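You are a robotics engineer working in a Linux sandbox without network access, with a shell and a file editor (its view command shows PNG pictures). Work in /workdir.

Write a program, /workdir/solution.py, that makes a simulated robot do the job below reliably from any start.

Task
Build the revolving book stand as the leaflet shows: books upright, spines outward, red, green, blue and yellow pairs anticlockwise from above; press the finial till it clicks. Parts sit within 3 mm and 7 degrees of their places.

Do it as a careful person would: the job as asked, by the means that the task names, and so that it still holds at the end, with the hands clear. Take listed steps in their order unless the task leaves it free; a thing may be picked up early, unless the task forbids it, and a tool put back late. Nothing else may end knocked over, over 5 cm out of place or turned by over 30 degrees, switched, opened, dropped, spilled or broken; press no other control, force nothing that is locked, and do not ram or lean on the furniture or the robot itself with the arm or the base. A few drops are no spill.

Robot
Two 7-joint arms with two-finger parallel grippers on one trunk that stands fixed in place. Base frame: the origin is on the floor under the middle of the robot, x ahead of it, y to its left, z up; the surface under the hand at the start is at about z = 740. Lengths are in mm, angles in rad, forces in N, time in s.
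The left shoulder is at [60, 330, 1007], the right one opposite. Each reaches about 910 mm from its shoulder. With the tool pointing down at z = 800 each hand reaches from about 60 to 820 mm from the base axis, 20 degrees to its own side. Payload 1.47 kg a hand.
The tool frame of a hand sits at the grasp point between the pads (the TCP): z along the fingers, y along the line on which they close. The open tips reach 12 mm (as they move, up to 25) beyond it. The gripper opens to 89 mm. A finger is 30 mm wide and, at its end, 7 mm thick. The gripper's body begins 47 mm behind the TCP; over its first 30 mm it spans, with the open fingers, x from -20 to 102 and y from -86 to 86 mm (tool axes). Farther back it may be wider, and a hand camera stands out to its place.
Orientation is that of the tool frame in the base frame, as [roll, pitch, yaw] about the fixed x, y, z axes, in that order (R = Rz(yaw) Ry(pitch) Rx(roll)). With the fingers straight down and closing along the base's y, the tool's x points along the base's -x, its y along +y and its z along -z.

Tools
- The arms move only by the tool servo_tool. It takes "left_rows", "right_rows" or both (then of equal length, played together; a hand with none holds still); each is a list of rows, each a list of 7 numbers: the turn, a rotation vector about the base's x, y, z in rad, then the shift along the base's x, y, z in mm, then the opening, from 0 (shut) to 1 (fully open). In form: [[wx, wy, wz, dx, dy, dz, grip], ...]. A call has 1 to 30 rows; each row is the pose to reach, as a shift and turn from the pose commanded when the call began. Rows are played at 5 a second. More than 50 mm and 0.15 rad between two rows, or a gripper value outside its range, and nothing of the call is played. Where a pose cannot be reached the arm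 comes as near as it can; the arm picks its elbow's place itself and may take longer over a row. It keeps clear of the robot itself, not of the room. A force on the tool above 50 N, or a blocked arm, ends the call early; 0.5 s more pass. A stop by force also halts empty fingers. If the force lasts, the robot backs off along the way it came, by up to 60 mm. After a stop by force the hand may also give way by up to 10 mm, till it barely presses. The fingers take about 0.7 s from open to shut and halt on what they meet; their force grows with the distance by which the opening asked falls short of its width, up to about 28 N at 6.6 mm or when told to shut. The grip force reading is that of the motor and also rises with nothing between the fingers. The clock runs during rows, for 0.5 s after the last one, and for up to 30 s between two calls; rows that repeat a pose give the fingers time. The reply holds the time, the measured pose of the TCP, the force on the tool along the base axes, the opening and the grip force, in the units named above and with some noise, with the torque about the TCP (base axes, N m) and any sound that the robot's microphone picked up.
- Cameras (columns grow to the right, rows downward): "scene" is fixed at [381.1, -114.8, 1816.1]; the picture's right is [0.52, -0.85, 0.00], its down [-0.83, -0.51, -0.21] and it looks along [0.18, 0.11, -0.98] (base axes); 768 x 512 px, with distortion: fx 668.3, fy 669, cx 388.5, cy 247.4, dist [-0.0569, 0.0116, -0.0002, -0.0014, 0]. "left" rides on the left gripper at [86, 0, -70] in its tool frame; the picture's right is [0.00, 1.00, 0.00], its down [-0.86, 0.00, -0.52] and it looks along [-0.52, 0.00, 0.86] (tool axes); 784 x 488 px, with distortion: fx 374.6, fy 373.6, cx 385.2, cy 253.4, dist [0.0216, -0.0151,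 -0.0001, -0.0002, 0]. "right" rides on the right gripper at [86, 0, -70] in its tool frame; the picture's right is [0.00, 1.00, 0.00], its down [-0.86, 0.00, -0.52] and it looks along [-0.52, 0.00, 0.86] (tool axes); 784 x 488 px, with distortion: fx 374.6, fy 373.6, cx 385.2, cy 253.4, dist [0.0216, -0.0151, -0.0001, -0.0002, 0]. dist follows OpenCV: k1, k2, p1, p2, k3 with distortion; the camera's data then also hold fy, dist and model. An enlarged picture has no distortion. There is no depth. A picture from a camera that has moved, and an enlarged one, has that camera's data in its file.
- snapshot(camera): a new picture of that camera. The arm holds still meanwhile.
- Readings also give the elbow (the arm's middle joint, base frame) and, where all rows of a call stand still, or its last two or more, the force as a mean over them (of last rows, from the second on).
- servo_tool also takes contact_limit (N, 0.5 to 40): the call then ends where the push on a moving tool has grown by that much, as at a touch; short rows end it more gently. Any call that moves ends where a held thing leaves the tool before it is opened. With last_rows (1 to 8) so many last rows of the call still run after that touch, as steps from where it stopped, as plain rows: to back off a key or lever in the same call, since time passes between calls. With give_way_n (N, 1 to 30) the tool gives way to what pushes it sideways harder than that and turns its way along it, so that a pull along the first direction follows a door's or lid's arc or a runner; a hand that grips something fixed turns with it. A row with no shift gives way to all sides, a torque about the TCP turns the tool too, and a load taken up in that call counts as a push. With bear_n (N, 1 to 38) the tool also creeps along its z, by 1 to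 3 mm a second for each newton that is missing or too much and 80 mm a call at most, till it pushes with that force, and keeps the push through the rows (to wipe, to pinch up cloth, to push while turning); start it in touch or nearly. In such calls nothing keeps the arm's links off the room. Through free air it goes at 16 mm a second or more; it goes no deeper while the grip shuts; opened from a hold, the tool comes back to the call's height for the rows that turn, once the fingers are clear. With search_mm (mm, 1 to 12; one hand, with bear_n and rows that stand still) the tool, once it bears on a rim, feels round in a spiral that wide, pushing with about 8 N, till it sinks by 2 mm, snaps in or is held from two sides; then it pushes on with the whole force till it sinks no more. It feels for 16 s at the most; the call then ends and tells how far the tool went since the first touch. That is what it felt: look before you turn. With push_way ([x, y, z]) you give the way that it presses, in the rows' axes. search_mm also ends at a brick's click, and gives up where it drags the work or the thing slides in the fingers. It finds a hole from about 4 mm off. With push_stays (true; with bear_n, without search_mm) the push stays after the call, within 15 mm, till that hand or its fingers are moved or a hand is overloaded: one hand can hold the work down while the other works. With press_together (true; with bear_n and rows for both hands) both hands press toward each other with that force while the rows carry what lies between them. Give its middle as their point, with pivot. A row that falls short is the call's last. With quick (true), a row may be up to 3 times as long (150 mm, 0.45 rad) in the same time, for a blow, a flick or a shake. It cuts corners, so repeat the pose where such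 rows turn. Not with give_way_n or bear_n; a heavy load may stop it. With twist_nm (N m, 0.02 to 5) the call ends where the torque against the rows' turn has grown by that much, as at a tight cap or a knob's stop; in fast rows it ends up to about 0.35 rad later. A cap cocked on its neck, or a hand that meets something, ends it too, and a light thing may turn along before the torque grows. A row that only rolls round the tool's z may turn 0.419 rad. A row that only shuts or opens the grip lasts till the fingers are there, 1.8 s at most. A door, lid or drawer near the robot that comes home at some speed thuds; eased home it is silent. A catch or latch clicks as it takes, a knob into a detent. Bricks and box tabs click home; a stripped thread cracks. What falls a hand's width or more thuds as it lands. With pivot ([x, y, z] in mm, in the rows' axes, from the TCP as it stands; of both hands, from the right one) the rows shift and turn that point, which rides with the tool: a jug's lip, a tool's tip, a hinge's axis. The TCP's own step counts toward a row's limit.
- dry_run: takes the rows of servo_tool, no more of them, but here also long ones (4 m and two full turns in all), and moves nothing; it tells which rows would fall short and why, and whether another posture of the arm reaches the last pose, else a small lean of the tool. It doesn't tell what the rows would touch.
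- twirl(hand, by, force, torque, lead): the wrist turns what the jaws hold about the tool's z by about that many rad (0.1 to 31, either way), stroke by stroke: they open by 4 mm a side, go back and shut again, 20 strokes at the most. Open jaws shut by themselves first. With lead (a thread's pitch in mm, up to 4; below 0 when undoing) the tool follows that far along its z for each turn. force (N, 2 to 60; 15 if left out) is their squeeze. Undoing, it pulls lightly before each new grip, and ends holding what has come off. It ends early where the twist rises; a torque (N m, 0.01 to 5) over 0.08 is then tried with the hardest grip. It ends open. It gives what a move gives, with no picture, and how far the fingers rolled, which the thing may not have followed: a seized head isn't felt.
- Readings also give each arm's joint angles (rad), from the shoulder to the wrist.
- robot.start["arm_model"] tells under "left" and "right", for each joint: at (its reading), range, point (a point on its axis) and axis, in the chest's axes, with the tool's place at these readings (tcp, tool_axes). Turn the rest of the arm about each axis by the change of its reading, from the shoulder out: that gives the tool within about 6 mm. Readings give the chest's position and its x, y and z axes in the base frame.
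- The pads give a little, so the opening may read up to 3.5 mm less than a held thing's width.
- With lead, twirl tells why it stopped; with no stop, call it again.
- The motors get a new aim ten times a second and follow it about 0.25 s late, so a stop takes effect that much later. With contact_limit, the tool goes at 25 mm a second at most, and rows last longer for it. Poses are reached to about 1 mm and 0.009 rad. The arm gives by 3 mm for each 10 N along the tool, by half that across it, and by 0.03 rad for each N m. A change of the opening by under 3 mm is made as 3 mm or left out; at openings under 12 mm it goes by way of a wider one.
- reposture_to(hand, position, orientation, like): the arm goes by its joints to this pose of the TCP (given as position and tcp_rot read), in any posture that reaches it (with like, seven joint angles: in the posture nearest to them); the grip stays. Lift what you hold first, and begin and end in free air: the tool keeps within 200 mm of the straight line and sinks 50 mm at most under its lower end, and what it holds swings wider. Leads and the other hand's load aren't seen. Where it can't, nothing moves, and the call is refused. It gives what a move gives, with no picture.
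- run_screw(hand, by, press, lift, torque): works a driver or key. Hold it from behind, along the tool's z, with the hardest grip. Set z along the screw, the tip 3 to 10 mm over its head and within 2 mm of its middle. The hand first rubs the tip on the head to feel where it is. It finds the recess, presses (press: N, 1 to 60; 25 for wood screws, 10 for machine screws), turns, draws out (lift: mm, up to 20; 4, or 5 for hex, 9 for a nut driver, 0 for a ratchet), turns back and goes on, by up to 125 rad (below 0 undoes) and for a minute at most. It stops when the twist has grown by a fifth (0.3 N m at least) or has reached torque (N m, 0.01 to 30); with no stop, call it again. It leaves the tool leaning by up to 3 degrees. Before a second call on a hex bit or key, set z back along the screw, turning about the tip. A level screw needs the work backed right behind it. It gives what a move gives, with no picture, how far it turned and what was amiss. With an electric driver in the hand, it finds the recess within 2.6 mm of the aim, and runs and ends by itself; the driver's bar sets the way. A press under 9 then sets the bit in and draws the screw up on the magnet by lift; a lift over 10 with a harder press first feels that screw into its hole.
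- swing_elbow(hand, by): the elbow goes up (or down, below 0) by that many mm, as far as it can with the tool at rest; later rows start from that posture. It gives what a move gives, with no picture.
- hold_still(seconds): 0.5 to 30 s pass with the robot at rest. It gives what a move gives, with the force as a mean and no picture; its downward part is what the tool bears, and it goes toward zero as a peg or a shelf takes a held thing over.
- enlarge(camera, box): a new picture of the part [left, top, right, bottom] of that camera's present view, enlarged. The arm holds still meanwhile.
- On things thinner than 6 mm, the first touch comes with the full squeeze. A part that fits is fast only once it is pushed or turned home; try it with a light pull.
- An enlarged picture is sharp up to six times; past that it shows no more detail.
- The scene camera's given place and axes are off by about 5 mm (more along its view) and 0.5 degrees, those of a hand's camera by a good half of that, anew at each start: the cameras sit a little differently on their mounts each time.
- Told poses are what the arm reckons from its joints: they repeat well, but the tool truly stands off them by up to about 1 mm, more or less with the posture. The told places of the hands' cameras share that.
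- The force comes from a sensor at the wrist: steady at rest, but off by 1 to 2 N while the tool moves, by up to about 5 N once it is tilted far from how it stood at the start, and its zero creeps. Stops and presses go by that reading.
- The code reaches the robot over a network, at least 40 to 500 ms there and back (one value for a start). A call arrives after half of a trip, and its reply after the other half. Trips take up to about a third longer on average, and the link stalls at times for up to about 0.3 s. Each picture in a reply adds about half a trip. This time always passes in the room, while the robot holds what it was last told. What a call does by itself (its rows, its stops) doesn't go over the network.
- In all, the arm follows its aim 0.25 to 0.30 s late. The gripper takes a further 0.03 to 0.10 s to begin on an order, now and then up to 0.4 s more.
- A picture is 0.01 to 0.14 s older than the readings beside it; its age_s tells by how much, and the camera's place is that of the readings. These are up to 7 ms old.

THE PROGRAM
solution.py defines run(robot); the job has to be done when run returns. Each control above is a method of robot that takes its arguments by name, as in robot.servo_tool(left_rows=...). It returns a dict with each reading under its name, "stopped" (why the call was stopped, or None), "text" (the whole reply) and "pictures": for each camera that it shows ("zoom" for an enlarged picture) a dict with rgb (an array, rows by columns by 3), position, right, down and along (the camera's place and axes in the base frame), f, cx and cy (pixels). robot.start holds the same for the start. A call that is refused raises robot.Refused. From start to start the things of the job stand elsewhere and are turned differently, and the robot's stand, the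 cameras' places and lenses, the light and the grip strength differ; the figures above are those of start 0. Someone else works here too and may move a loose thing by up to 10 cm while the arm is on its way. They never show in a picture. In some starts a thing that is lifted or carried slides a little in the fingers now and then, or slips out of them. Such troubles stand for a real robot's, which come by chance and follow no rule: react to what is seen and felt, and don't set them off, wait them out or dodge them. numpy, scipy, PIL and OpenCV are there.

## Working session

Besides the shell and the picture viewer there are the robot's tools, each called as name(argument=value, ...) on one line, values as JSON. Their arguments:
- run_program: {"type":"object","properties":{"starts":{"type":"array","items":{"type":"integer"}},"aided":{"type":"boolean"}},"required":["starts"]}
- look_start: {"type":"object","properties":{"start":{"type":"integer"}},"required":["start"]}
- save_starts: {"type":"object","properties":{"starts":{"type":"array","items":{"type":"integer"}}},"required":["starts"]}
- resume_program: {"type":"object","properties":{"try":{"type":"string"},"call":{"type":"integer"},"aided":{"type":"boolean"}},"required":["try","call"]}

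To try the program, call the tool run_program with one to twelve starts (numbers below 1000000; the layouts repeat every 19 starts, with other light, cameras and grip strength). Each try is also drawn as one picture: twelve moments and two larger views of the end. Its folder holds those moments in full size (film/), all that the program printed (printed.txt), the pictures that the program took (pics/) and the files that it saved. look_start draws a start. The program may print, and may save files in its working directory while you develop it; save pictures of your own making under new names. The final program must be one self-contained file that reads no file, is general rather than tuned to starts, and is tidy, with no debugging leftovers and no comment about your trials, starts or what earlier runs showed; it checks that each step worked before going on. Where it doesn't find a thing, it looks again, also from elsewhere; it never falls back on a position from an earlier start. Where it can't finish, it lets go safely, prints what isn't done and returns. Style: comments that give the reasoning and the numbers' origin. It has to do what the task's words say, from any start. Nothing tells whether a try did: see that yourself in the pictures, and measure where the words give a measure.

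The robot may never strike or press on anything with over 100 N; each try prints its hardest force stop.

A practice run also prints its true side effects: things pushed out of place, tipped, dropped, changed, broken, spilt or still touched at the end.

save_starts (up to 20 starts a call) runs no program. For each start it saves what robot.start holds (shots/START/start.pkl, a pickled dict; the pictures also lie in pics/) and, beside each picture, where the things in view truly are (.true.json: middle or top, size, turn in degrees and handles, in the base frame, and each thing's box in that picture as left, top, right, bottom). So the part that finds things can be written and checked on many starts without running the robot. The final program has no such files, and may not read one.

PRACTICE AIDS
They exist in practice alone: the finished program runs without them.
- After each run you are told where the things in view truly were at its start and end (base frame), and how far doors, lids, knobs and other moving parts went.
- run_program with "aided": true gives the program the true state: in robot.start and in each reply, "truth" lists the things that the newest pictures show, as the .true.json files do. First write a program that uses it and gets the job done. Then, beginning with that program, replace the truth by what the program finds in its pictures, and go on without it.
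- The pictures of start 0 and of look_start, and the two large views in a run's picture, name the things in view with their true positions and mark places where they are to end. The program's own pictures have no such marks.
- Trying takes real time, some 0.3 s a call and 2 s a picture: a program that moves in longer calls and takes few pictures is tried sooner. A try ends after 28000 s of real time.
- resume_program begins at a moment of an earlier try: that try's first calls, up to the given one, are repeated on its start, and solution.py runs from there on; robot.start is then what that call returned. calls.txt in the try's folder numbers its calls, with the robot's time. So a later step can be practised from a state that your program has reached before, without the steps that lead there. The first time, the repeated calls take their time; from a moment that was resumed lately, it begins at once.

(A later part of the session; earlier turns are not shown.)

```bash
cd /workdir && cat src/25_grasp.py src/30_bench.py
```

```text
# ---------------------------------------------------------------------------------------------
# Ways to take hold of things.
# ---------------------------------------------------------------------------------------------

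# For a standing part: its width where it is gripped, the opening on the way there, and how high
# above its underside the fingertips end.
GRIPS = {FOOT: (8, 30, 105), RING: (36, 46, 1.2), LOWER_DECK: (31, 48, 70), PARTITION: (5, 17, 63),
         POST: (13, 28, 70), BOOK: (24, 33, 52), TOP_DECK: (36, 50, 9.5), FINIAL: (22, 31, 2)}
# The ribbed fingers do not fit between book and partition. So a book is held toward its spine,
# set down too far out (its middle still 6 mm inside the deck's edge) and then pushed in.
BOOK_GRIP, BOOK_OUT = 19.5, 24.0


class Grasp(Pose):
    """A pose of the tool round a thing. `cost` marks a second choice, and `set_tilt` is the tilt
    of the hand at which the thing can be set down again. The last `by_touch` mm of the way down
    are too tight to be planned."""

    def __init__(self, tool, width, opening, cost=0.0, set_tilt=0.0, by_touch=0.0):
        super().__init__(tool.p, tool.R)
        self.width, self.opening, self.cost, self.set_tilt, self.by_touch = width, opening, cost, set_tilt, by_touch
        self.way = unit(UP - self.R[:, 1] * self.R[2, 1])    # out of the grasp, in the plane of the pads


def top_grasp(thing, heading, along=0.0, higher=0.0):
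    """Fingers down along a standing thing; `heading` and `along` count from its own x."""
    width, opening, tips = GRIPS[thing.shape]
    return Grasp(thing.pose @ tool_pose([along, 0, tips + higher + tip_reach(width)], heading),
                 width, opening, cost=higher)


def plain_grasps(thing):
    ways = 24 if isinstance(thing.shape, Turned) else 4 if thing.shape in (LOWER_DECK, TOP_DECK) else 2
    return [top_grasp(thing, 2 * PI * k / ways) for k in range(ways) if thing.stands]


def book_grasps(book):
    return [top_grasp(book, heading, BOOK_GRIP, higher) for heading in (0, PI) for higher in (0, 8) if book.stands]


def post_grasps(post):
    """A post cannot be stood on the table, so one that has fallen goes into its hole with the hand tilted."""
    if post.pose.R[2, 2] > 0.99:
        return plain_grasps(post)
    grasps, tip = any_grasps(post, [(UP, 0), (-UP, 0)]), post.pose(UP * POST.size[2])
    # Of one that has keeled over in its hole, along a book and onto a partition, only the tip is
    # free. The fingers end 1.5 mm above the books, and their edges at that tip.
    level = DECK_SEAT + PLATE + BOOK.size[2] + 1.5
    if tip[2] > level + 2:
        heading = np.arctan2(*post.pose.R[1::-1, 2])
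        place = at_height(tip - 15 * turn_z(heading)[:, 0], level + tip_reach(18))
        grasps += [Grasp(tool_pose(place, heading + half), 10.5, 24, cost=20, by_touch=14) for half in (0, PI)]
    return grasps


def finial_grasps(finial):
    """A lying finial is taken by its base with the bulb toward the camera, so that swinging the
    camera up stands it upright. Starting 0.26 rad backward keeps the palm off the top deck, and
    the fingers' edges end only 5.5 mm under the finial."""
    if abs(finial.pose.R[2, 2] + FINIAL_DROOP) > 0.15:
        return plain_grasps(finial)
    level = finial.pose @ Pose([0, 0, 7], turn([0, -PI / 2 - FINIAL_DROOP, 0]))
    return [Grasp(level @ tool_pose([0, 0, 0], 0.0, -0.26) @ Pose([3, 0, -20.5]), *GRIPS[FINIAL][:2])]


def work_grasps(thing):
    """The grasps by which a part can be built in."""
    return {BOOK: book_grasps, POST: post_grasps, FINIAL: finial_grasps}.get(thing.shape, plain_grasps)(thing)


def ways_to_rest(thing):
    """Directions of a thing that may point up when it is put down, each with a cost."""
    if isinstance(thing.shape, Turned):
        lying = -np.eye(3)[0]
        return [(up, 0) for up in {RING: (UP, -UP), FINIAL: (UP, lying), POST: (lying,)}[thing.shape]]
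    sideways = [(side * axis, 14) for axis in np.eye(3)[:2] for side in (1, -1)]
    return sideways + [(UP, 0), (-UP, 0 if thing.shape in SAME_UPSIDE_DOWN else 20)]


def pinch_face(shape, axis):
    """Points 1.5 mm apart, midway between the pads, where a pinch along one of its axes holds a part."""
    face = shape.middle + grid(*[[0] if k == axis else np.linspace(-size, size, int(size / 0.75) + 1)
                                 for k, size in enumerate(shape.size / 2)])
    if isinstance(shape, Turned):
        radius = np.interp(face[:, 2], *shape.profile.T)
        face = face[(np.hypot(face[:, 0], face[:, 1]) < 2.5) & (radius > radius.max() - 0.6)]
    return face


def any_grasps(thing, rests=None):
    """Ways to pinch a thing however it lies, such that it can be put down in one of `rests`.
    Near the table the hand can tilt from 0.87 rad camera down to 1.2 rad camera up, so a pinch at one
    tilt and a release at another give the thing a quarter turn."""
    shape, grasps = thing.shape, plain_grasps(thing)
    if shape in BROAD:
        return grasps
    floor, cloud = thing.bottom + 1.2, thing.cloud
    pinches = list(enumerate(thing.pose.R.T))
    if isinstance(shape, Turned) and thing.stands:
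        pinches = [(1, thing.pose.R @ turn_z(k * PI / 6)[:, 1]) for k in range(6)]
    for (axis, closing), side, tilt in itertools.product(pinches, (1, -1), (0, -0.45, 0.4, 0.75, 1.05)):
        closing, width = side * closing, shape.size[axis]
        if width > 75 or abs(closing[2]) > 0.72:
            continue
        down = unit(closing * closing[2] - UP)
        across = np.cross(closing, down)
        R = np.c_[across, closing, down] @ turn([0, tilt, 0])
        ups = [(cost, thing.pose.R @ up) for up, cost in rests or ways_to_rest(thing)]
        ways = [(cost, np.arctan2(up @ R[:, 0], -up @ R[:, 2]), up) for cost, up in ups if abs(up @ closing) < 0.01]
        ways = [(cost + 2 * abs(then - 0.15), then, up) for cost, then, up in ways if -0.87 < then < 1.2]
        if not ways:
            continue
        cost, set_tilt, up = min(ways, key=lambda way: way[0])
        face = thing.pose(pinch_face(shape, axis))
        pads = box_corners(((-15, -width / 2 - 11, -38), (15, width / 2 + 11, 0))) @ R.T
        for along, depth in itertools.product((0, -6, 6, -12, 12, -20, 20), (7, 19, 31)):
            # The fingertips' lowest corner goes `depth` under the face's top, but not into the floor.
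            tips = face.mean(0) + along * across + 15 * np.clip(2 * tilt, -1, 1) * R[:, 0]
            tips = tips + down * ((face @ down).min() + depth - ((tips + pads) @ down).max())
            tips = tips + down / down[2] * max(floor - (tips + pads)[:, 2].min(), 0)
            x, _, z = ((face - tips) @ R).T
            held = face[(abs(x) < 15) & (z < 0) & (z > -38)]
            if len(held) >= 8 and ((tips + pads) @ up).min() > (cloud @ up).min() + 0.8:
                shaky = 25 / np.sqrt(len(held)) + 0.1 * norm(held.mean(0) - thing.middle) + 2 * abs(tilt)
                grasps.append(Grasp(Pose(tips - tip_reach(width) * R[:, 2], R), width, width + 9, cost + shaky, set_tilt))
    return grasps
# ---------------------------------------------------------------------------------------------
# The workbench: what stands where, and taking things up.
# ---------------------------------------------------------------------------------------------

# Where the TCP goes (x, y, heading) for the pictures that cover each arm's half of the table.
LOOKOUTS = {"left": [(330, 290, -0.4), (400, 20, 0.3), (580, 130, 0.0), (520, 330, -1.5)],
            "right": [(330, -480, 0.4), (330, -200, -0.3), (600, -250, 0.0), (530, -520, 1.5)]}
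FINDERS = {FOOT: find_foot, LOWER_DECK: find_lower_deck, TOP_DECK: find_top_deck, PARTITION: find_partitions,
           RING: find_ring, FINIAL: find_finial, BOOK: find_books, POST: find_posts}
PARTS_OF = {"left": list(FINDERS)[:6], "right": list(FINDERS)[6:]}
KIT = ([(shape, None) for shape in [FOOT, RING, LOWER_DECK, TOP_DECK, FINIAL] + [PARTITION, POST] * 4]
       + [(BOOK, cover) for cover in PAIRS * 2])
# The support of a fit from which a thing counts as seen, and the least that will do with other signs.
SEEN, FAINT = 0.45, 0.27
# Places on the lower deck, whose four sides are alike. The books' places come from fitting the
# leaflet's drawings: spines flush with the partition's end.
SIDES = [upright([0, 0, 0], side * PI / 2) for side in range(4)]
PARTITION_SEATS = [side @ upright([*SLOT_AT, PLATE - SLOT_DEPTH]) for side in SIDES]
POST_SEATS = [side @ upright([HOLE_AT, HOLE_AT, PLATE - PIN_DEPTH]) for side in SIDES]
BOOK_SEATS = [[side @ upright([44.8, y, PLATE]) for y in (7.7, 39.6)] for side in SIDES]


def rest(thing, eye):
    """Pictures tell lean and distance least well, so a thing that is nearly level at nearly the
    height of a known surface is put there, along the line of sight. A post that does not lie
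    leans in its rack, or in the mouth of its hole."""
    leans = thing.shape is POST and thing.pose.R[2, 2] > 0.7
    if norm(thing.slant) < 0.035 and not leans:
        thing.turn_by(thing.slant)
    above = min((thing.bottom - level for level in (TABLE, TRAY + 2 * leans, DECK_SEAT + PLATE - 3.5 * leans)), key=abs)
    if abs(above) < 4:
        way = thing.middle - eye
        thing.pose = thing.pose.shifted(-above * way / way[2])


def times_seen(thing, views):
    return sum(view.sees(thing.cloud).mean() for view in views)


class Bench:
    def __init__(self, robot):
        self.robot, self.left, self.right = robot, Hand(robot, "left"), Hand(robot, "right")
        self.loose, self.built = [], []
        self.overviews = {"left": [], "right": []}
        self.table = None
        self.deck = None                    # the uppermost deck that is on the spindle
        self.working = self.trying = None   # the arm at work, and the pose it is going for
        # Within one step: where a lost part may well be, poses that failed, places that proved empty.
        self.hints, self.tried, self.doubted = [], [], []

    @property
    def spindle(self):
        hubs = [self.deck] if self.deck else self.loose_ones(FOOT)
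        return at_height(hubs[0].pose.p, TABLE) if hubs else np.zeros(3)

    def loose_ones(self, shape, cover=None):
        return [thing for thing in self.loose if thing.shape is shape and cover in (None, thing.cover)]

    def built_at(self, shape, seat):
        return [thing for thing in self.built if thing.shape is shape and norm(thing.seat.p - seat.p) < 12]

    def others(self, *things):
        return [other for other in self.loose + self.built if other not in things]

    def obstacles(self, *ignored):
        return np.vstack([thing.cloud for thing in self.others(*ignored) + self.table.fixtures])

    def missing(self):
        return list((Counter(KIT) - Counter((thing.shape, thing.cover) for thing in self.others())).elements())

    def lacks(self, hand):
        return any(shape in PARTS_OF[hand.side] for shape, _ in self.missing())

    def use(self, hand):
        """Only one arm works at a time; the other waits at its own side of the table."""
        if self.working not in (None, hand):
            self.park(self.working)
        self.working = hand

    def park(self, hand):
        hand.travel(tool_pose([300, 570 * hand.sign, 1060], 0.0))

    # ----- Looking -----

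    def fit(self, thing, views, shift, rise, lean, yaw, guess=None):
        """Fits a thing whose place, height, lean and yaw are known to about these amounts."""
        guess = thing.at(guess or thing.pose)
        spread = np.sqrt(np.square([[shift, shift, rise], [lean, lean, yaw]]) @ guess.pose.R ** 2).ravel()
        spread[5] *= not isinstance(thing.shape, Turned)
        near = [other for other in self.others(thing, self.working.thing) if norm(other.middle - guess.middle) < 170]
        return best_fit(thing.shape, guess.pose, views, spread, thing.shape.middle, near)

    def recognise(self, thing, views, doubt=3.0, fallen=False):
        """Fits a thing that is known to within `doubt` mm and returns the support."""
        guesses, lean, yaw = [thing.pose], 0.015 if thing.shape in (POST, PARTITION) else 0.004, 0.015 * doubt
        if fallen or norm(thing.slant) > 0.03:
            lean = yaw = 0.1 if fallen else yaw
        if thing.shape is FINIAL and not fallen:
            # It is too small to tell from afar which way round it lies.
            floor = at_height(thing.middle, thing.bottom)
            guesses, yaw = guesses + [upright(floor)] + [lying_finial(floor, k * PI / 3) for k in range(6)], 0.35
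        fit = max((self.fit(thing, views, doubt, 3, lean, yaw, guess) for guess in guesses), key=lambda f: f.support)
        if fit.support > FAINT:
            thing.pose = fit.pose
            thing.simplify()
        return fit.support

    def read_book(self, book, views):
        """Tells a book's cover, turns its pose the right way round and up, and returns the support.
        Glare can wash a cover out, so what is known of the book holds unless the views gainsay it."""
        screens, lean, ways = self.others(book), 0.004 if norm(book.slant) < 0.03 else 0.03, []
        trust = 0.08 if book.cover else 0
        book.cover = cover_of(book, views, screens)
        if not book.cover:
            return 0.0
        for way, bonus in ((book.at(book.pose), trust), (book.at(book.pose @ BOOK_REVERSED), 0)):
            if label_is_low(way, views, screens):
                way.turn_by([PI, 0, 0])
            fit = self.fit(book, views, 1.5, 2, lean, 0.03, way.pose)
            ways.append((fit.support + 0.3 * spine_evidence(book.at(fit.pose), views, screens) + bonus, fit))
        fit = max(ways, key=lambda pair: pair[0])[1]
        book.pose = fit.pose
        return fit.support

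    def take_stock(self, views, shapes, fallen=False):
        """Looks for the missing things of these shapes: places that fit by colour, then by outline."""
        for shape in shapes:
            wanted = [cover for kind, cover in self.missing() if kind is shape]
            if not wanted:
                continue
            plan = Plan(views, self.others() + self.table.boards, self.table.area)
            trials = [(score, pose, False) for score, pose in FINDERS[shape](plan)]
            trials += [(0.55, hint.pose, False) for hint in self.hints + self.table.racked if hint.shape is shape]
            for cover in set(wanted) if fallen else []:
                rivals = {other for _, other in self.missing()} - {cover, None}
                trials += [(score, pose, True) for score, pose in find_fallen(
                    Thing(shape, Pose(), cover), views, self.others() + self.table.fixtures, rivals, self.table.area)]
            rated = []
            for score, pose, anyhow in trials:
                thing = Thing(shape, pose)
                if not self.taken(thing):
                    support = self.recognise(thing, views, 3, anyhow)
                    if shape is BOOK and anyhow and support > FAINT:
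                        support = self.read_book(thing, views)
< truncated lines 271-361 >
...uilt:
            if thing.seat:
                thing.pose = pose @ thing.seat
        return True

    def see_posts(self, views):
        """A falling part can make a post jump in its hole and keel over. One with under half the usual
        support of 0.7 counts as missing, and a missing one may lean any way out of an empty hole."""
        for seat in POST_SEATS:
            for post in self.built_at(POST, seat):
                if times_seen(post, views) > 1.5 and self.fit(post, views, 0.5, 0.5, 0.015, 0.015).support < 0.35:
                    self.built.remove(post)
            if (POST, None) in self.missing() and not self.built_at(POST, seat):
                self.hints.append(Thing(POST, self.deck.pose @ seat))
                for yaw, lean in itertools.product(np.arange(18) * PI / 9, (0.3, 0.6, 0.9)):
                    guess = self.deck.pose @ seat @ Pose(4 * UP, turn_z(yaw) @ turn([0, lean, 0]))
                    fit = best_fit(POST, guess, views, np.array([1.5, 1.5, 1.5, 0.1, 0.1, 0]), 2 * UP, self.others())
                    if fit.support > SEEN and norm(fit.step[:3]) < 5:
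                        self.hints.append(Thing(POST, fit.pose))

    def view_from(self, hand, points, tool, opening):
        """Travels to a pose for a picture, drawing back from the leaflet if need be."""
        tool = hand.lifted(hand.within_reach(tool))
        while clearance(points, tool, opening) < 20:
            tool = tool.shifted([-10, 0, 5])
        hand.travel(tool, opening=opening)

    def calibrate_on(self, hand, deck):
        """Looks at the lower deck from four sides and from one step back."""
        self.use(hand)
        bearing, height = hand.bearing(deck.pose.p), max(deck.pose.p[2] + 190, CROSSING + 25)
        fits = []
        for heading, back in ((-2.2, 0), (-0.7, 0), (0, 100), (0.8, 0), (2.3, 0)):
            place = at_height(deck.pose.p, height + back / 4) - back * turn_z(bearing)[:, 0]
            hand.travel(tool_pose(place, bearing + heading), opening=48)
            fits.append(self.fit(deck, [hand.look()], 5, 4, 0.01, 0.04))
            if fits[-1].support < 0.65:
                raise Trouble("the lower deck is not where it was seen")
            deck.pose = fits[-1].pose
        deck.pose, misfit = calibrate(hand, fits, DECK_SEAT if self.deck else TRAY)
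        if misfit > 1.0:
            hand.mount = Pose()
            raise Trouble("the views of the lower deck disagree")

    # ----- Taking things up and putting them down -----

    def failures(self, tool, within):
        return sum(norm(tool.p - other.p) < within and tool.angle_to(other) < 0.4 for other in self.tried)

    def rate_grasps(self, hand, grasps, points, least_room=1.5):
        """Those grasps that have room and have not failed twice, the best first, with their worth."""
        rated = []
        for grasp in grasps:
            room, tries = hand.room(points, grasp.shifted(UP * grasp.by_touch), grasp.opening), self.failures(grasp, 12)
            if room > least_room and tries < 2:
                rated.append((min(room, 12) + 4 * min(room, 2.5) - grasp.cost - 6 * tries - hand.strain(grasp)
                              - 1.2 * abs(hand.wrist(grasp) - hand.wrist()), grasp))
        return sorted(rated, key=lambda pair: -pair[0])

    def choose(self, hand, thing, grasps):
        """Settles on a grasp; True if it is one of `grasps`, not just one to move the thing by."""
        def within_reach(grasps, least_room):
            rated = self.rate_grasps(hand, grasps, points, least_room)
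            return list(itertools.islice((pair for pair in rated if hand.find_way(points, pair[1])), 20))
        points = self.obstacles(thing)
        wanted = within_reach(grasps(thing), 1.5)
        rated = wanted or within_reach(any_grasps(thing), 0.5)
        self.trying = hand.best_of(rated, 20) if rated else None
        return bool(wanted)

    def lost(self, thing):
        self.loose.remove(thing)
        self.doubted.append(thing.middle)
        return Trouble(f"the {thing.shape.name} is not where it was seen")

    def sight(self, hand, thing, grasps):
        """Looks closely from beside and then from just above the grasp. Where the two lines of sight
        cross is the thing's height. The closer look comes last, as things may be moved meanwhile."""
        points, eyes, lines = self.obstacles(thing), [], []
        for first in (True, False):
            self.choose(hand, thing, grasps)
            outward = np.arctan2(*(thing.middle - self.spindle)[1::-1]) + len(self.tried)
            grasp = self.trying or Grasp(tool_pose(thing.middle, outward), 30, 40)
            tool = tool_pose(at_height(grasp([0, 0, 20]), thing.top + 45), heading_of(grasp))
            if first:
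                self.view_from(hand, points, hand.beside(tool, 45).shifted(35 * UP), grasp.opening)
            else:
                while clearance(points, tool, grasp.opening) < 15:
                    tool = tool.shifted(5 * UP)
                hand.travel(tool, opening=grasp.opening)
            view, cover = hand.look(np.vstack([thing.cloud + 6 * first, thing.cloud - 6 * first])), thing.cover
            support = self.recognise(thing, [view], 3 if first else 1.5)
            if first and cover and support > FAINT:
                support = self.read_book(thing, [view])
            if support < SEEN or thing.cover != cover:
                raise self.lost(thing)
            eyes.append(view.camera.p)
            lines.append(thing.middle - view.camera.p)
        share = np.linalg.lstsq(np.c_[lines[0], -lines[1]], eyes[1] - eyes[0], rcond=None)[0][1]
        thing.pose = thing.pose.shifted((share - 1) * lines[1])
        rest(thing, eyes[1])
        if not self.possible(thing):
            raise self.lost(thing)
        if hand.room(points, grasp, grasp.opening) < 5:
            view = hand.look()
            for other in self.others(thing, *self.built):
                if norm(other.middle - thing.middle) < 80 and self.recognise(other, [view], 1.5) > SEEN:
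                    rest(other, view.camera.p)

    def pick(self, hand, thing):
        """Takes a thing by the chosen grasp and lifts it clear of its rack or neighbours."""
        grasp, way = self.trying, self.trying.way
        ready = grasp.shifted(way / way[2] * (hand.aim.p[2] - 12 - grasp.p[2]))
        if hand.aim.angle_to(ready) > 0.2:
            ready = grasp.shifted(way / way[2] * (thing.top + 10 - lowest(grasp, finger_boxes(grasp.opening))))
            hand.travel(hand.lifted(ready), opening=grasp.opening)
            blocked = hand.feel(ready, 25, 5)
        else:
            blocked = hand.go(ready, opening=grasp.opening)
        idle = hand.force, hand.twist
        if blocked or (hand.feel(grasp, 25, 5) and (hand.pose.p - grasp.p) @ way > 2.5):
            raise Trouble(f"the fingers met something on their way to the {thing}")
        hand.set_opening(0)
        if abs(hand.opening - grasp.width) > 3.5:
            hand.set_opening(grasp.opening)
            raise Trouble(f"the fingers missed the {thing}")
        # The pads square the thing to the line on which they close, and centre it.
        closing = hand.pose.R[:, 1]
        thing.turn_by(np.cross(grasp.R[:, 1], closing) @ thing.pose.R)
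        if thing.shape in SAME_UPSIDE_DOWN and thing.pose.R[:, 2] @ grasp.R[:, 2] > 0:
            thing.turn_by([0, PI, 0])
        hand.thing, hand.grasp, self.trying = thing, grasp, None
        hand.hold(thing.pose.shifted(closing * ((hand.pose.p - thing.middle) @ closing)))
        thing.home = thing.pose
        self.hints.append(thing.at(thing.home))
        self.trace_load(hand)
        hand.draw_out(way, *idle)

    def take(self, user, thing, grasps=work_grasps):
        """Takes a thing by one of `grasps`, after moving it or standing it up if none has room."""
        for _ in range(5):
            hand = self.fetcher(user, thing)
            self.use(hand)
            self.sight(hand, thing, grasps)
            ready = self.choose(hand, thing, grasps)
            if not self.trying:
                self.make_room(hand, thing)
                continue
            self.pick(hand, thing)
            if ready and hand is user:
                return
            self.set_aside(hand)
            if thing.shape is BOOK and thing.home.R[2, 2] < 0.85:
                # Its label may have been out of sight while it lay.
                hand.travel(thing.pose @ tool_pose([90, 0, 200], 0.0) if thing.stands else hand.aim)
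                self.read_book(thing, [hand.look(thing.cloud)])
        raise Trouble(f"the {thing} cannot be got ready")

    def make_room(self, hand, thing):
        """Puts aside a loose part that hems a thing in: one that frees it, or else the nearest.
        A post stays in its rack, as it cannot stand elsewhere."""
        def can_take(part, *without):
            return bool(self.rate_grasps(hand, any_grasps(part), self.obstacles(part, *without)))
        near = [other for other in self.others(thing, *self.built) if norm(other.middle - thing.middle) < 130
                and not (other.shape in (FOOT, POST) and other.stands) and can_take(other)]
        if not near:
            self.tried = []
            raise Trouble(f"there is no room for the fingers round the {thing}")
        self.take(hand, max(near, key=lambda other: (can_take(thing, other), -norm(other.middle - thing.middle))),
                  any_grasps)
        self.set_aside(hand)

    def fetcher(self, user, thing):
        """The other arm brings over what lies at the end of this one's reach, if only it can."""
        nearer = self.left if thing.middle[1] > 0 else self.right
        if nearer is not user and norm((thing.middle - SHOULDER[user.side])[:2]) > 600:
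            for hand in (user, nearer):
                if self.rate_grasps(hand, any_grasps(thing), self.obstacles(thing)):
                    return hand
        return user

    def fit_load(self, hand, shape, view, shift, swing, guess=None):
        """Fits the load, which may have shifted along and swung about the tool's axes by so much."""
        spread = (np.array([shift, swing]) @ abs(hand.held.R)).ravel()
        return best_fit(shape, guess or hand.thing.pose, [view], spread, hand.held.inverse()(PADS))

    def trace_load(self, hand):
        """Notes where the load's crosswise edges show before it is lifted, to tell a slide by."""
        shape, view = hand.thing.shape, hand.look(hand.thing.cloud)
        fit = self.fit_load(hand, shape, view, [0.4, 0.5, 0.4], [0.005] * 3)
        if fit.support > SEEN:
            hand.hold(fit.pose)
        for edges in (Edges(shape, hand.thing.pose, view).traced(), shape.edges):
            hand.trace = Shape(shape.name, None, [edges[abs(edges[:, 3:] @ hand.held.R[1]) > 0.6]], [], shape.boxes)
            if len(hand.trace.edges) > 12:
                break

    def see_load(self, hand):
        """Measures how the load sits now. Edges abound, so a slide is believed only if it explains
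        three further samples, and any other shift, as from a knock, only if it explains eight."""
        view, slides, rated = hand.look(hand.thing.cloud), np.arange(1.2, 18, 0.3), []
        evidence = np.array([Edges(hand.trace, hand.slid(by), view).evidence() for by in slides])
        evidence *= evidence == ndimage.maximum_filter1d(evidence, 7)
        for doubt, by, play in [(0, 0, 0.2), (8, 0, 2.5),
                                *[(3 + 0.1 * by, by, 0.2 + 0.06 * by) for by in slides[evidence.argsort()[-3:]]]]:
            fit = self.fit_load(hand, hand.trace, view, [play, 0, play], [0, play / 70, 0], hand.slid(by))
            rated.append((fit.edges[0].evidence() - doubt - 0.3 * fit.stretch, fit.pose))
        hand.hold(max(rated, key=lambda pair: pair[0])[1])
        fit = self.fit_load(hand, hand.thing.shape, view, [0, 0.4, 0], [0.005, 0, 0.005])
        if fit.support < FAINT:
            raise Trouble(f"the {hand.thing} does not sit in the fingers as it should")
        hand.hold(fit.pose)

    def put(self, hand, z, limit):
        """Lowers the load till it rests; True if that is at the height `z`. One that seems to stop
        short may only have slid down in the fingers."""
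        hand.lower(z, limit)
        if hand.thing.pose.p[2] > z + 2.5:
            self.see_load(hand)
        return hand.thing.pose.p[2] < z + 3

    def set_down(self, hand, goal):
        hand.travel(hand.lifted(hand.holding_at(goal)))
        if not hand.feel(hand.holding_at(goal.shifted(UP * 24)), 25, 6):
            hand.settle(goal.shifted(UP * 22))
            hand.lower(goal.p[2], 3)
        hand.release()
        hand.go(hand.aim.shifted(UP * 30), speed=60)
        hand.rise()

    def spots(self, foot=None):
        """Places on the table, and how much bare felt there is round each."""
        places, bare = self.table.spots(foot)
        return places, np.minimum(bare, distances(places, self.obstacles(foot, self.working.thing)))

    def set_aside(self, hand):
        """Puts the load on a roomy spot, away from the stand to be, turned so that the arm that
        builds it in can take it."""
        thing, (places, bare) = hand.thing, self.spots()
        user = self.left if thing.shape in PARTS_OF["left"] else self.right
        points = np.vstack([self.obstacles(thing)] + [TOP_DECK.cloud + at_height(self.spindle, z)
                                                      for z in np.linspace(DECK_SEAT, TOP_SEAT, 3)])
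        lack = (3 * np.maximum(thing.shape.size.max() / 2 + 20 - bare, 0)
                + np.maximum(200 - distances(places, self.spindle[None]), 0)
                + np.maximum(90 - distances(places, points[points[:, 2] > DECK_SEAT + 8]), 0)
                + np.maximum(abs(distances(places, SHOULDER[user.side][None]) - 470) - 160, 0)
                + np.maximum(distances(places, SHOULDER[hand.side][None]) - 680, 0)
                + 0.02 * distances(places, thing.middle[None]))
        rated = []
        for _ in range(6):
            place, least = places[lack.argmin()], lack.min()
            lack[distances(places, place[None]) < 60] = 999
            for heading in np.arange(12) * PI / 6:
                tool = tool_pose(place, heading, hand.grasp.set_tilt)
                there = thing.at(tool @ hand.held)
                tool = tool.shifted(place - at_height(there.middle, there.bottom))
                there = thing.at(tool @ hand.held)
                there.simplify()
                room = hand.room(points, tool, hand.grasp.opening)
                later = self.rate_grasps(user, work_grasps(there), points)
                rated.append((room + 20 * min(room, 4) - hand.strain(tool) - 0.5 * least - 20 * self.failures(tool, 60)
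                              + (later[0][0] if later else -15), tool))
        self.trying = hand.best_of(rated, 25)
        self.set_down(hand, self.trying @ hand.held)
        thing.simplify()
        rest(thing, thing.middle + UP)
```

```bash
cd /workdir && sed -n 142,240p src/30_bench.py
```

```text
                    support = self.recognise(thing, views, 3, anyhow)
                    if shape is BOOK and anyhow and support > FAINT:
                        support = self.read_book(thing, views)
                        support -= cloth_evidence(thing, views, self.others()) if thing.cover == "blue" else 0
                    # One view alone is easily fooled, as by a tray's rim seen end on.
                    score += support - 0.3 * max(1.8 - times_seen(thing, views), 0)
                    score -= 0.15 * sum(norm(place - thing.middle) < 10 for place in self.doubted)
                    if support > FAINT and score > 1.0:
                        rated.append((score, thing))
            found = []
            for _, thing in sorted(rated, key=lambda pair: -pair[0]):
                if len(found) < len(wanted) and not self.taken(thing) and self.possible(thing):
                    found.append(thing)
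                    self.loose.append(thing)
            for book in found if shape is BOOK else []:
                self.read_book(book, views)
                if not book.cover or sum(thing.cover == book.cover for thing in self.others()) > 2:
                    self.loose.remove(book)

    def taken(self, thing):
        """Whether a supposed thing is only a known one over again, or a drawing on the leaflet."""
        return (any(distances(thing.middle[None], board.cloud)[0] < 8 for board in self.table.boards)
                or any(norm(thing.middle - other.middle) < 20 and FOOT not in (other.shape, thing.shape)
                       for other in self.others()))

    def possible(self, thing):
        """Whether a thing can truly be there: not sunk into the table or into another part."""
        cloud = thing.cloud
        return (thing.bottom > TABLE - 7 and (thing.stands or thing.shape not in BROAD)
                and sum((gaps_to(cloud, other.pose, other.shape.boxes) == 0).mean() for other in self.others(thing)) < 0.15)

    def restock(self, views, things, shapes, fallen):
        """Checks that these things are still where they were, and looks for those that are not."""
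        for thing in things:
            if self.recognise(thing, views) < SEEN:
                self.loose.remove(thing)
        self.take_stock(views, shapes, fallen)

    def survey(self, hand, attempt=0):
        """Looks over an arm's half of the table, on later attempts from other places."""
        self.use(hand)
        aside = turn_z(2.4 * attempt)[:, 1] * 50 * (attempt > 1)
        views = []
        for x, y, heading in LOOKOUTS[hand.side]:
            lookout = tool_pose(aside + [x, y, 1070], heading, CAMERA_TILT)
            if not views and not self.overviews[hand.side]:
                hand.straighten(lookout)
            hand.travel(lookout, opening=0)
            views.append(hand.look())
        hand.balance = np.median([view.felt_balance() for view in views], axis=0)
        self.overviews[hand.side] = views
        self.review(hand, attempt > 0)

    def review(self, hand, fallen=False):
        """Lists what an arm's overviews show: its own parts, or after a mishap any that are missing."""
        self.table = Table(self.overviews["left"] + self.overviews["right"])
        own = PARTS_OF[hand.side]
        self.restock(self.overviews[hand.side], [thing for thing in self.loose if thing.shape in own],
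                     FINDERS if fallen else own, fallen)

    def look_round(self, hand, place, attempt=0):
        """Looks at a place from four sides, and finds out afresh what lies there."""
        views, points = [], self.obstacles()
        headings = np.array([-2.3, -0.77, 0.77, 2.3]) + 0.45 * np.sin(2.4 * attempt)
        for heading in hand.bearing(place) + headings * (1 if hand.wrist() < 0 else -1):
            # The place shows between the open fingers, which hide only the far corners.
            tool = tool_pose(at_height(place, 960) + 40 * turn_z(heading)[:, 0], heading)
            with suppress(OutOfReach):
                self.view_from(hand, points, tool, FULL_OPENING)
            views.append(hand.look())
        if self.deck and norm((self.spindle - place)[:2]) < 220:
            if self.see_stand(views) and self.deck.shape is LOWER_DECK:
                self.see_posts(views)
        self.restock(views, [thing for thing in self.loose if norm((thing.middle - place)[:2]) < 140], FINDERS, True)

    def see_stand(self, views):
        """Measures the deck, which turns freely on its ring, with all that is on it; True if seen."""
        def likeness(pose):
            parts = [thing.at(pose @ thing.seat) for thing in self.built if thing.seat]
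            return sum(np.r_[0, view.shows(part.colours[-1], part.cloud[part.cloud[:, 2] > TOP_SEAT - 35])].mean()
                       + Fit(part.shape, part.pose, [view], np.zeros(6)).support for part in parts for view in views)

        fit = self.fit(self.deck, views, 0.8, 0.5, 0.004, 0.04)
        pose = fit.pose
        if fit.support < 0.6:
            fit = max((self.fit(self.deck, views, 3, 0.5, 0.004, 0.08, self.deck.pose @ upright([0, 0, 0], yaw))
                       for yaw in np.arange(-0.7, 0.71, 0.14)), key=lambda fit: fit.support)
            # The deck looks the same after a quarter turn, but what stands on it does not.
            pose = max((fit.pose @ upright([0, 0, 0], k * PI / 2) for k in range(4)),
                       key=lambda pose: likeness(pose) - 0.3 * pose.angle_to(self.deck.pose))
        if fit.support < SEEN:
            return False
        self.deck.pose = pose
        for thing in self.built:
            if thing.seat:
                thing.pose = pose @ thing.seat
        return True

    def see_posts(self, views):
```

```bash
cd /workdir && cat src/20_hand.py
```

```text
# ---------------------------------------------------------------------------------------------
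# One arm with its gripper and camera.
# ---------------------------------------------------------------------------------------------

# Fingertips and loads cross the table at this height, which clears the finished stand.
CROSSING = SPINDLE_TOP + 25


class Hand:
    """One arm, moved by whole poses in the base frame."""

    def __init__(self, robot, side):
        self.robot, self.side, self.sign = robot, side, 1 if side == "left" else -1
        self.mount = Pose()             # how the camera truly sits, in its told axes
        self.balance = np.ones(3)
        self.thing = self.held = None   # the load, and its pose in the tool frame
        self.grasp = self.trace = None  # how it was taken, and where its edges showed just then
        self.asked_opening = FULL_OPENING
        self.clicked = False
        self.read(robot.start)
        self.aim = self.pose            # rows count from the commanded pose, so it is tracked here
        self.wide = View(robot.start["pictures"][side], self)
        self.from_camera = self.wide.told.inverse() @ self.pose

    def read(self, reply):
        def value(name):
            return reply[f"{self.side}_{name}"]
        self.reply = reply
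        self.note(Pose(value("position"), Rotation.from_euler("xyz", value("tcp_rot")).as_matrix()))
        self.force, self.twist = np.array(value("ft_force"), float), value("moment")[2]
        self.opening = float(value("opening"))
        self.joints = np.array(value("joint angles"), float)
        self.clicked |= any(sound in str(reply.get("heard")) for sound in ("snap", "click"))

    def note(self, pose):
        self.pose = pose
        if self.thing:
            self.thing.pose = pose @ self.held

    def look(self, points=None):
        """A new view. The arm still settles by some 0.3 mm after a move, which the camera's place tells."""
        picture = self.picture(points)
        camera = camera_pose(picture)
        self.from_camera = self.from_camera.toward(camera.inverse() @ self.pose, 0.1)
        self.note(camera @ self.from_camera)
        return View(picture, self)

    def picture(self, points):
        """Enlarged round the given points, if there are any."""
        if points is not None:
            pixels = self.wide.project((self.wide.tool @ self.pose.inverse())(points))
            size = np.array(self.wide.size, float)
            low, high = np.clip(pixels.min(0) - 25, 0, size), np.clip(pixels.max(0) + 25, 0, size)
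            half = size / 2 * max(((high - low) / size).max(), 1 / 6)
            if half[0] < 0.45 * size[0]:
                middle = np.clip((low + high) / 2, half, size - half)
                box = np.r_[middle - half, middle + half].tolist()
                return self.robot.enlarge(camera=self.side, box=box)["pictures"]["zoom"]
        return self.robot.snapshot(camera=self.side)["pictures"][self.side]

    def bearing(self, point):
        d = point - SHOULDER[self.side]
        return np.arctan2(d[1], d[0])

    def beside(self, tool, by):
        """The pose shifted along its closing line, to the side nearer the shoulder."""
        return tool.shifted(tool.R[:, 1] * np.copysign(by, tool.R[:, 1] @ (SHOULDER[self.side] - tool.p)))

    def spare_reach(self, tool):
        """By the arm's model the wrist lies 247 mm behind the TCP and 76 mm toward the shoulder,
        and at most 649 mm from it."""
        along, way = tool.R[:, 2], tool.p - 247 * tool.R[:, 2] - SHOULDER[self.side]
        return 649 - np.hypot(way @ along, norm(np.cross(way, along)) - 76)

    def within_reach(self, tool):
        for _ in range(3):
            tool = tool.shifted(turn_z(self.bearing(tool.p))[:, 0] * min(self.spare_reach(tool) - 6, 0))
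        return tool

    def wrist(self, tool=None):
        """The last joint's angle, anticlockwise from above, now or foreseen for a pose. It is zero
        with the camera facing away from the forearm and ends at 3.05 rad either way."""
        now = self.joints[6] * self.sign
        if tool is None:
            return now
        return wrap(now + tool.yaw - self.aim.yaw - self.bearing(tool.p) + self.bearing(self.aim.p))

    def strain(self, tool):
        """How awkward a pose is. The wrist bends with ease only to point the tool away from the arm."""
        ahead, aside, _ = tool.R[:, 2] @ turn_z(self.bearing(tool.p))
        return abs(self.wrist(tool)) + 3 * abs(aside) + 6 * max(-ahead, 0)

    def room(self, points, tool, opening):
        """The least margin of a pose, up to 15 mm: to these points, the table, and the arm's limits."""
        own = tool.inverse()(points)
        near = np.vstack([points[((own > (-68, -101, -315)) & (own < (125, 101, 40))).all(1)], np.zeros(3)])
        return min(15, clearance(near, tool, opening), lowest(tool, BODY_BOXES) - TRAY,
                   self.spare_reach(tool) - 4, 50 * (2.95 - abs(self.wrist(tool))))

    def find_way(self, points, grasp):
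        """Whether the way out of a grasp is free: 28 mm along it, then up. From under the edge of
        a deck it has to lead back along the fingers."""
        for grasp.way in (grasp.way, -grasp.R[:, 2]):
            if all(self.room(points, grasp.shifted(grasp.way * min(far, 28) + UP * max(far - 28, 0)), grasp.opening) > 0.5
                   for far in range(14, 150, 14)):
                return True
        return False

    def rows(self, poses):
        """Poses as rows, whose turns run on smoothly past half a revolution."""
        rows, by = [], np.zeros(3)
        for pose in poses:
            short = turn_vector(pose.R @ self.aim.R.T)
            by = short if norm(short - by) < PI else short - 2 * PI * unit(short)
            rows.append(np.r_[by.round(3), (pose.p - self.aim.p).round(1), self.asked_opening / FULL_OPENING])
        return np.array(rows)

    def reaches(self, tool):
        """On the way to a tilted pose the wrist may pass straight and swing to its end, so the robot is asked."""
        if tool.R[2, 2] < -0.95:
            return True
        start = self.lifted(self.aim)
        rows = self.rows([start, *self.leg(start, self.lifted(tool), 220)[::-3][::-1], tool])
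        return "fall short" not in self.robot.dry_run(**{f"{self.side}_rows": rows.tolist()})["text"]

    def best_of(self, rated, margin):
        """The best of some rated poses, or one up to `margin` worse if only that is in reach."""
        rated = sorted(rated, key=lambda pair: -pair[0])[:20]
        return next((tool for worth, tool in rated if worth > rated[0][0] - margin and self.reaches(tool)), rated[0][1])

    def play(self, poses, **options):
        """Plays poses as rows; True if a touch or a force stopped them."""
        while poses:
            rows, poses, start = self.rows(poses[:20]), poses[20:], self.aim
            self.read(self.robot.servo_tool(**{f"{self.side}_rows": rows.tolist()}, **options))
            by, shift, stopped = rows[-1, :3], rows[-1, 3:6], self.reply["stopped"] or ""
            if self.thing and (self.opening < self.grasp.width / 2 or "left the tool" in stopped):
                thing, self.thing, self.aim = self.thing, None, self.pose
                raise Trouble(f"the {thing} slipped out of the fingers")
            if stopped and "contact_limit" not in options:
                self.aim = self.pose
            else:
                # After a touch the commanded pose lies on the line, as far along as the tool got.
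                share = (self.pose.p - start.p) @ shift / (shift @ shift + 1e-9) if stopped else 1
                self.aim = Pose(start.p + share * shift, turn(np.clip(share, 0, 1) * by) @ start.R)
            if stopped:
                return True
        return False

    def leg(self, start, stop, speed, via=()):
        """A way in steps of one row, turning in the sense that keeps the wrist off its end."""
        by = self.wrist(stop) - self.wrist(start) + self.bearing(stop.p) - self.bearing(start.p)
        lean = turn_vector(turn_z(-by) @ stop.R @ start.R.T)
        corners = np.vstack([start.p, *via, stop.p])
        run = np.r_[0, np.linalg.norm(np.diff(corners, axis=0), axis=1).cumsum()]
        count = int(max(run[-1] / (speed / 5), np.hypot(by, norm(lean)) / 0.14)) + 1
        return [self.within_reach(Pose([np.interp(share * run[-1], run, axis) for axis in corners.T],
                                       turn_z(share * by) @ turn(share * lean) @ start.R))
                for share in np.arange(1, count + 1) / count]

    def go(self, stop, via=(), speed=220.0, opening=None):
        """Moves through free air, by way of the points `via`. If the arm falls short it is off
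        the planned way, so it feels its way over the rest."""
        if opening is not None:
            self.asked_opening = opening
        poses, force = self.leg(self.aim, stop, speed, via), self.force
        for care in ({}, {"contact_limit": 8}):
            if self.play(poses + poses[-1:], **care):
                raise Trouble(f"the {self.side} arm was stopped: {self.reply['stopped']}")
            if norm(self.pose.p - self.aim.p) < 5 and self.pose.angle_to(self.aim) < 0.04:
                # Readings scatter round the commanded pose, so leaning on them keeps the reckoning true.
                self.aim = self.aim.toward(self.pose, 0.15)
                return
            self.aim = self.pose
            if norm(self.force) > norm(force) + 8:
                raise Trouble(f"the {self.side} arm met something")
            self.ease()
            poses = self.leg(self.aim, stop, speed / 2)
        raise OutOfReach(f"the {self.side} arm fell short of its aim")

    def feel(self, tool, speed, limit):
        """Moves until the push has grown by `limit`; True if it did."""
        return self.play(self.leg(self.aim, tool, speed), contact_limit=limit)

    def set_opening(self, opening):
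        self.asked_opening = min(opening, FULL_OPENING)
        self.play([self.aim])

    def lifted(self, tool, level=CROSSING):
        """The pose raised till fingers, camera and load are above a level."""
        low = lowest(tool, finger_boxes(18) + BODY_BOXES)
        if self.thing:
            low = min(low, self.thing.at(tool @ self.held).bottom)
        return tool.shifted(UP * max(level - low, 0))

    def rise(self, level=CROSSING):
        if self.lifted(self.aim, level).p[2] > self.aim.p[2] + 1:
            self.go(self.lifted(self.aim, level))

    def travel(self, tool, opening=None):
        """Up, across and down."""
        self.rise()
        if abs(self.joints[4]) > 2.4 or (abs(self.joints[2]) > PI / 2 and not self.thing):
            # Forearm or upper arm has turned over. That can be undone with the hand near the shoulder.
            near = tool_pose(SHOULDER[self.side] + 300 * turn_z(self.bearing(self.aim.p))[:, 0], heading_of(self.aim))
            near = self.lifted(near, CROSSING + 50)
            self.play(self.leg(self.aim, near, 200))
            self.raise_elbow()
            self.straighten(near)
        self.ease()
        self.go(self.lifted(tool), opening=opening)
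        self.ease()
        if tool.p[2] < self.aim.p[2] - 1:
            self.go(tool)

    def ease(self):
        """The elbow creeps sideways, most of all in tilted work, till some joint meets its end.
        The roll of the upper arm and of the forearm, zero with the elbow upright, tell of that."""
        upper, fore = abs(self.joints[[2, 4]])
        if (upper > 0.6 or fore > 0.3) and upper < PI / 2:
            self.raise_elbow()

    def raise_elbow(self):
        with suppress(self.robot.Refused):
            self.read(self.robot.swing_elbow(hand=self.side, by=150))

    def straighten(self, tool):
        """Goes by the joints to a pose, with the elbow upright over the arm."""
        bearing = self.bearing(tool.p)
        like = [-self.sign * bearing, 0.0, 0.0, 2.0, 0.0, 1.0, self.sign * wrap(heading_of(tool) - bearing)]
        try:
            self.read(self.robot.reposture_to(
                hand=self.side, position=tool.p.tolist(), like=[float(a) for a in like],
                orientation=Rotation.from_matrix(tool.R).as_euler("xyz").tolist()))
            self.aim = self.pose if self.reply["stopped"] else tool
        except self.robot.Refused:
            self.go(tool)

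    def hold(self, pose):
        """Notes that the load is now at this pose."""
        self.thing.pose, self.held = pose, self.pose.inverse() @ pose

    def slid(self, by):
        """Where the load would be after sliding by about so many mm. It sinks, and if it hangs to
        one side it swings down too; friction holds it as if at 19 mm from the pads' middle."""
        down = -self.pose.R[2] * (1, 0, 1)
        swing = np.cross(self.held(self.thing.shape.middle) - PADS, down) * (0, 1, 0) / 19 ** 2
        return nudged(self.pose, np.r_[down, swing] * by / (1 + 50 * norm(swing)), PADS) @ self.held

    def holding_at(self, goal):
        """The tool's pose that puts the load at `goal`."""
        return goal @ self.held.inverse()

    def settle(self, goal, within=0.6):
        """Brings the load's underside to `goal`. The joints move in steps worth up to 1 mm, while
        the readings are good to 0.1 mm, so the aim is nudged till a step falls near enough."""
        self.go(self.holding_at(goal), speed=120)
        for _ in range(4):
            miss = at_height(goal.p - self.thing.pose.p, 0)
            if norm(miss) < within:
                break
            self.play([self.aim.shifted(0.5 * miss)])

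    def lower(self, z, limit=4.0):
        """Lowers the load till it rests, which should be at the height `z`. Stops come 0.3 s late,
        so the first and last millimetres, where a touch is likely, go slowly."""
        for stop, speed, push in ((max(self.thing.pose.p[2] - 9, z + 4), 7, limit), (z + 4, 25, 2 * limit),
                                  (z - 4, 7, limit)):
            way = self.thing.pose.p[2] - stop
            if way > 1 and self.feel(self.aim.shifted(-UP * way), speed, push):
                break

    def draw_out(self, way, idle_force, idle_twist):
        """Lifts the load in short steps. Twisted by half a degree, a part binds in its rack and would
        take the tray along, so the hand yields whenever it bears 2 N more than the part's weight."""
        start, thing = self.aim, self.thing
        for _ in range(14):
            pull, risen = self.force - idle_force, (self.aim.p - start.p) @ way
            if -pull[2] > WEIGHTS.get(thing.shape, 0.5) + 2:
                self.go(Pose(self.aim.p - min(risen, 5) * way + at_height(0.2 * pull, 0),
                             turn_z(0.004 * np.sign(self.twist - idle_twist)) @ self.aim.R))
            elif risen < 22:
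                self.go(self.aim.shifted(way * (4 + risen)), speed=60)
            else:
                return
        self.feel(start, 15, WEIGHTS.get(thing.shape, 0.5) + 12)
        self.release()
        raise Trouble(f"the {thing} is stuck")

    def release(self, opening=None):
        self.thing = None
        self.set_opening(opening or self.grasp.opening)
```

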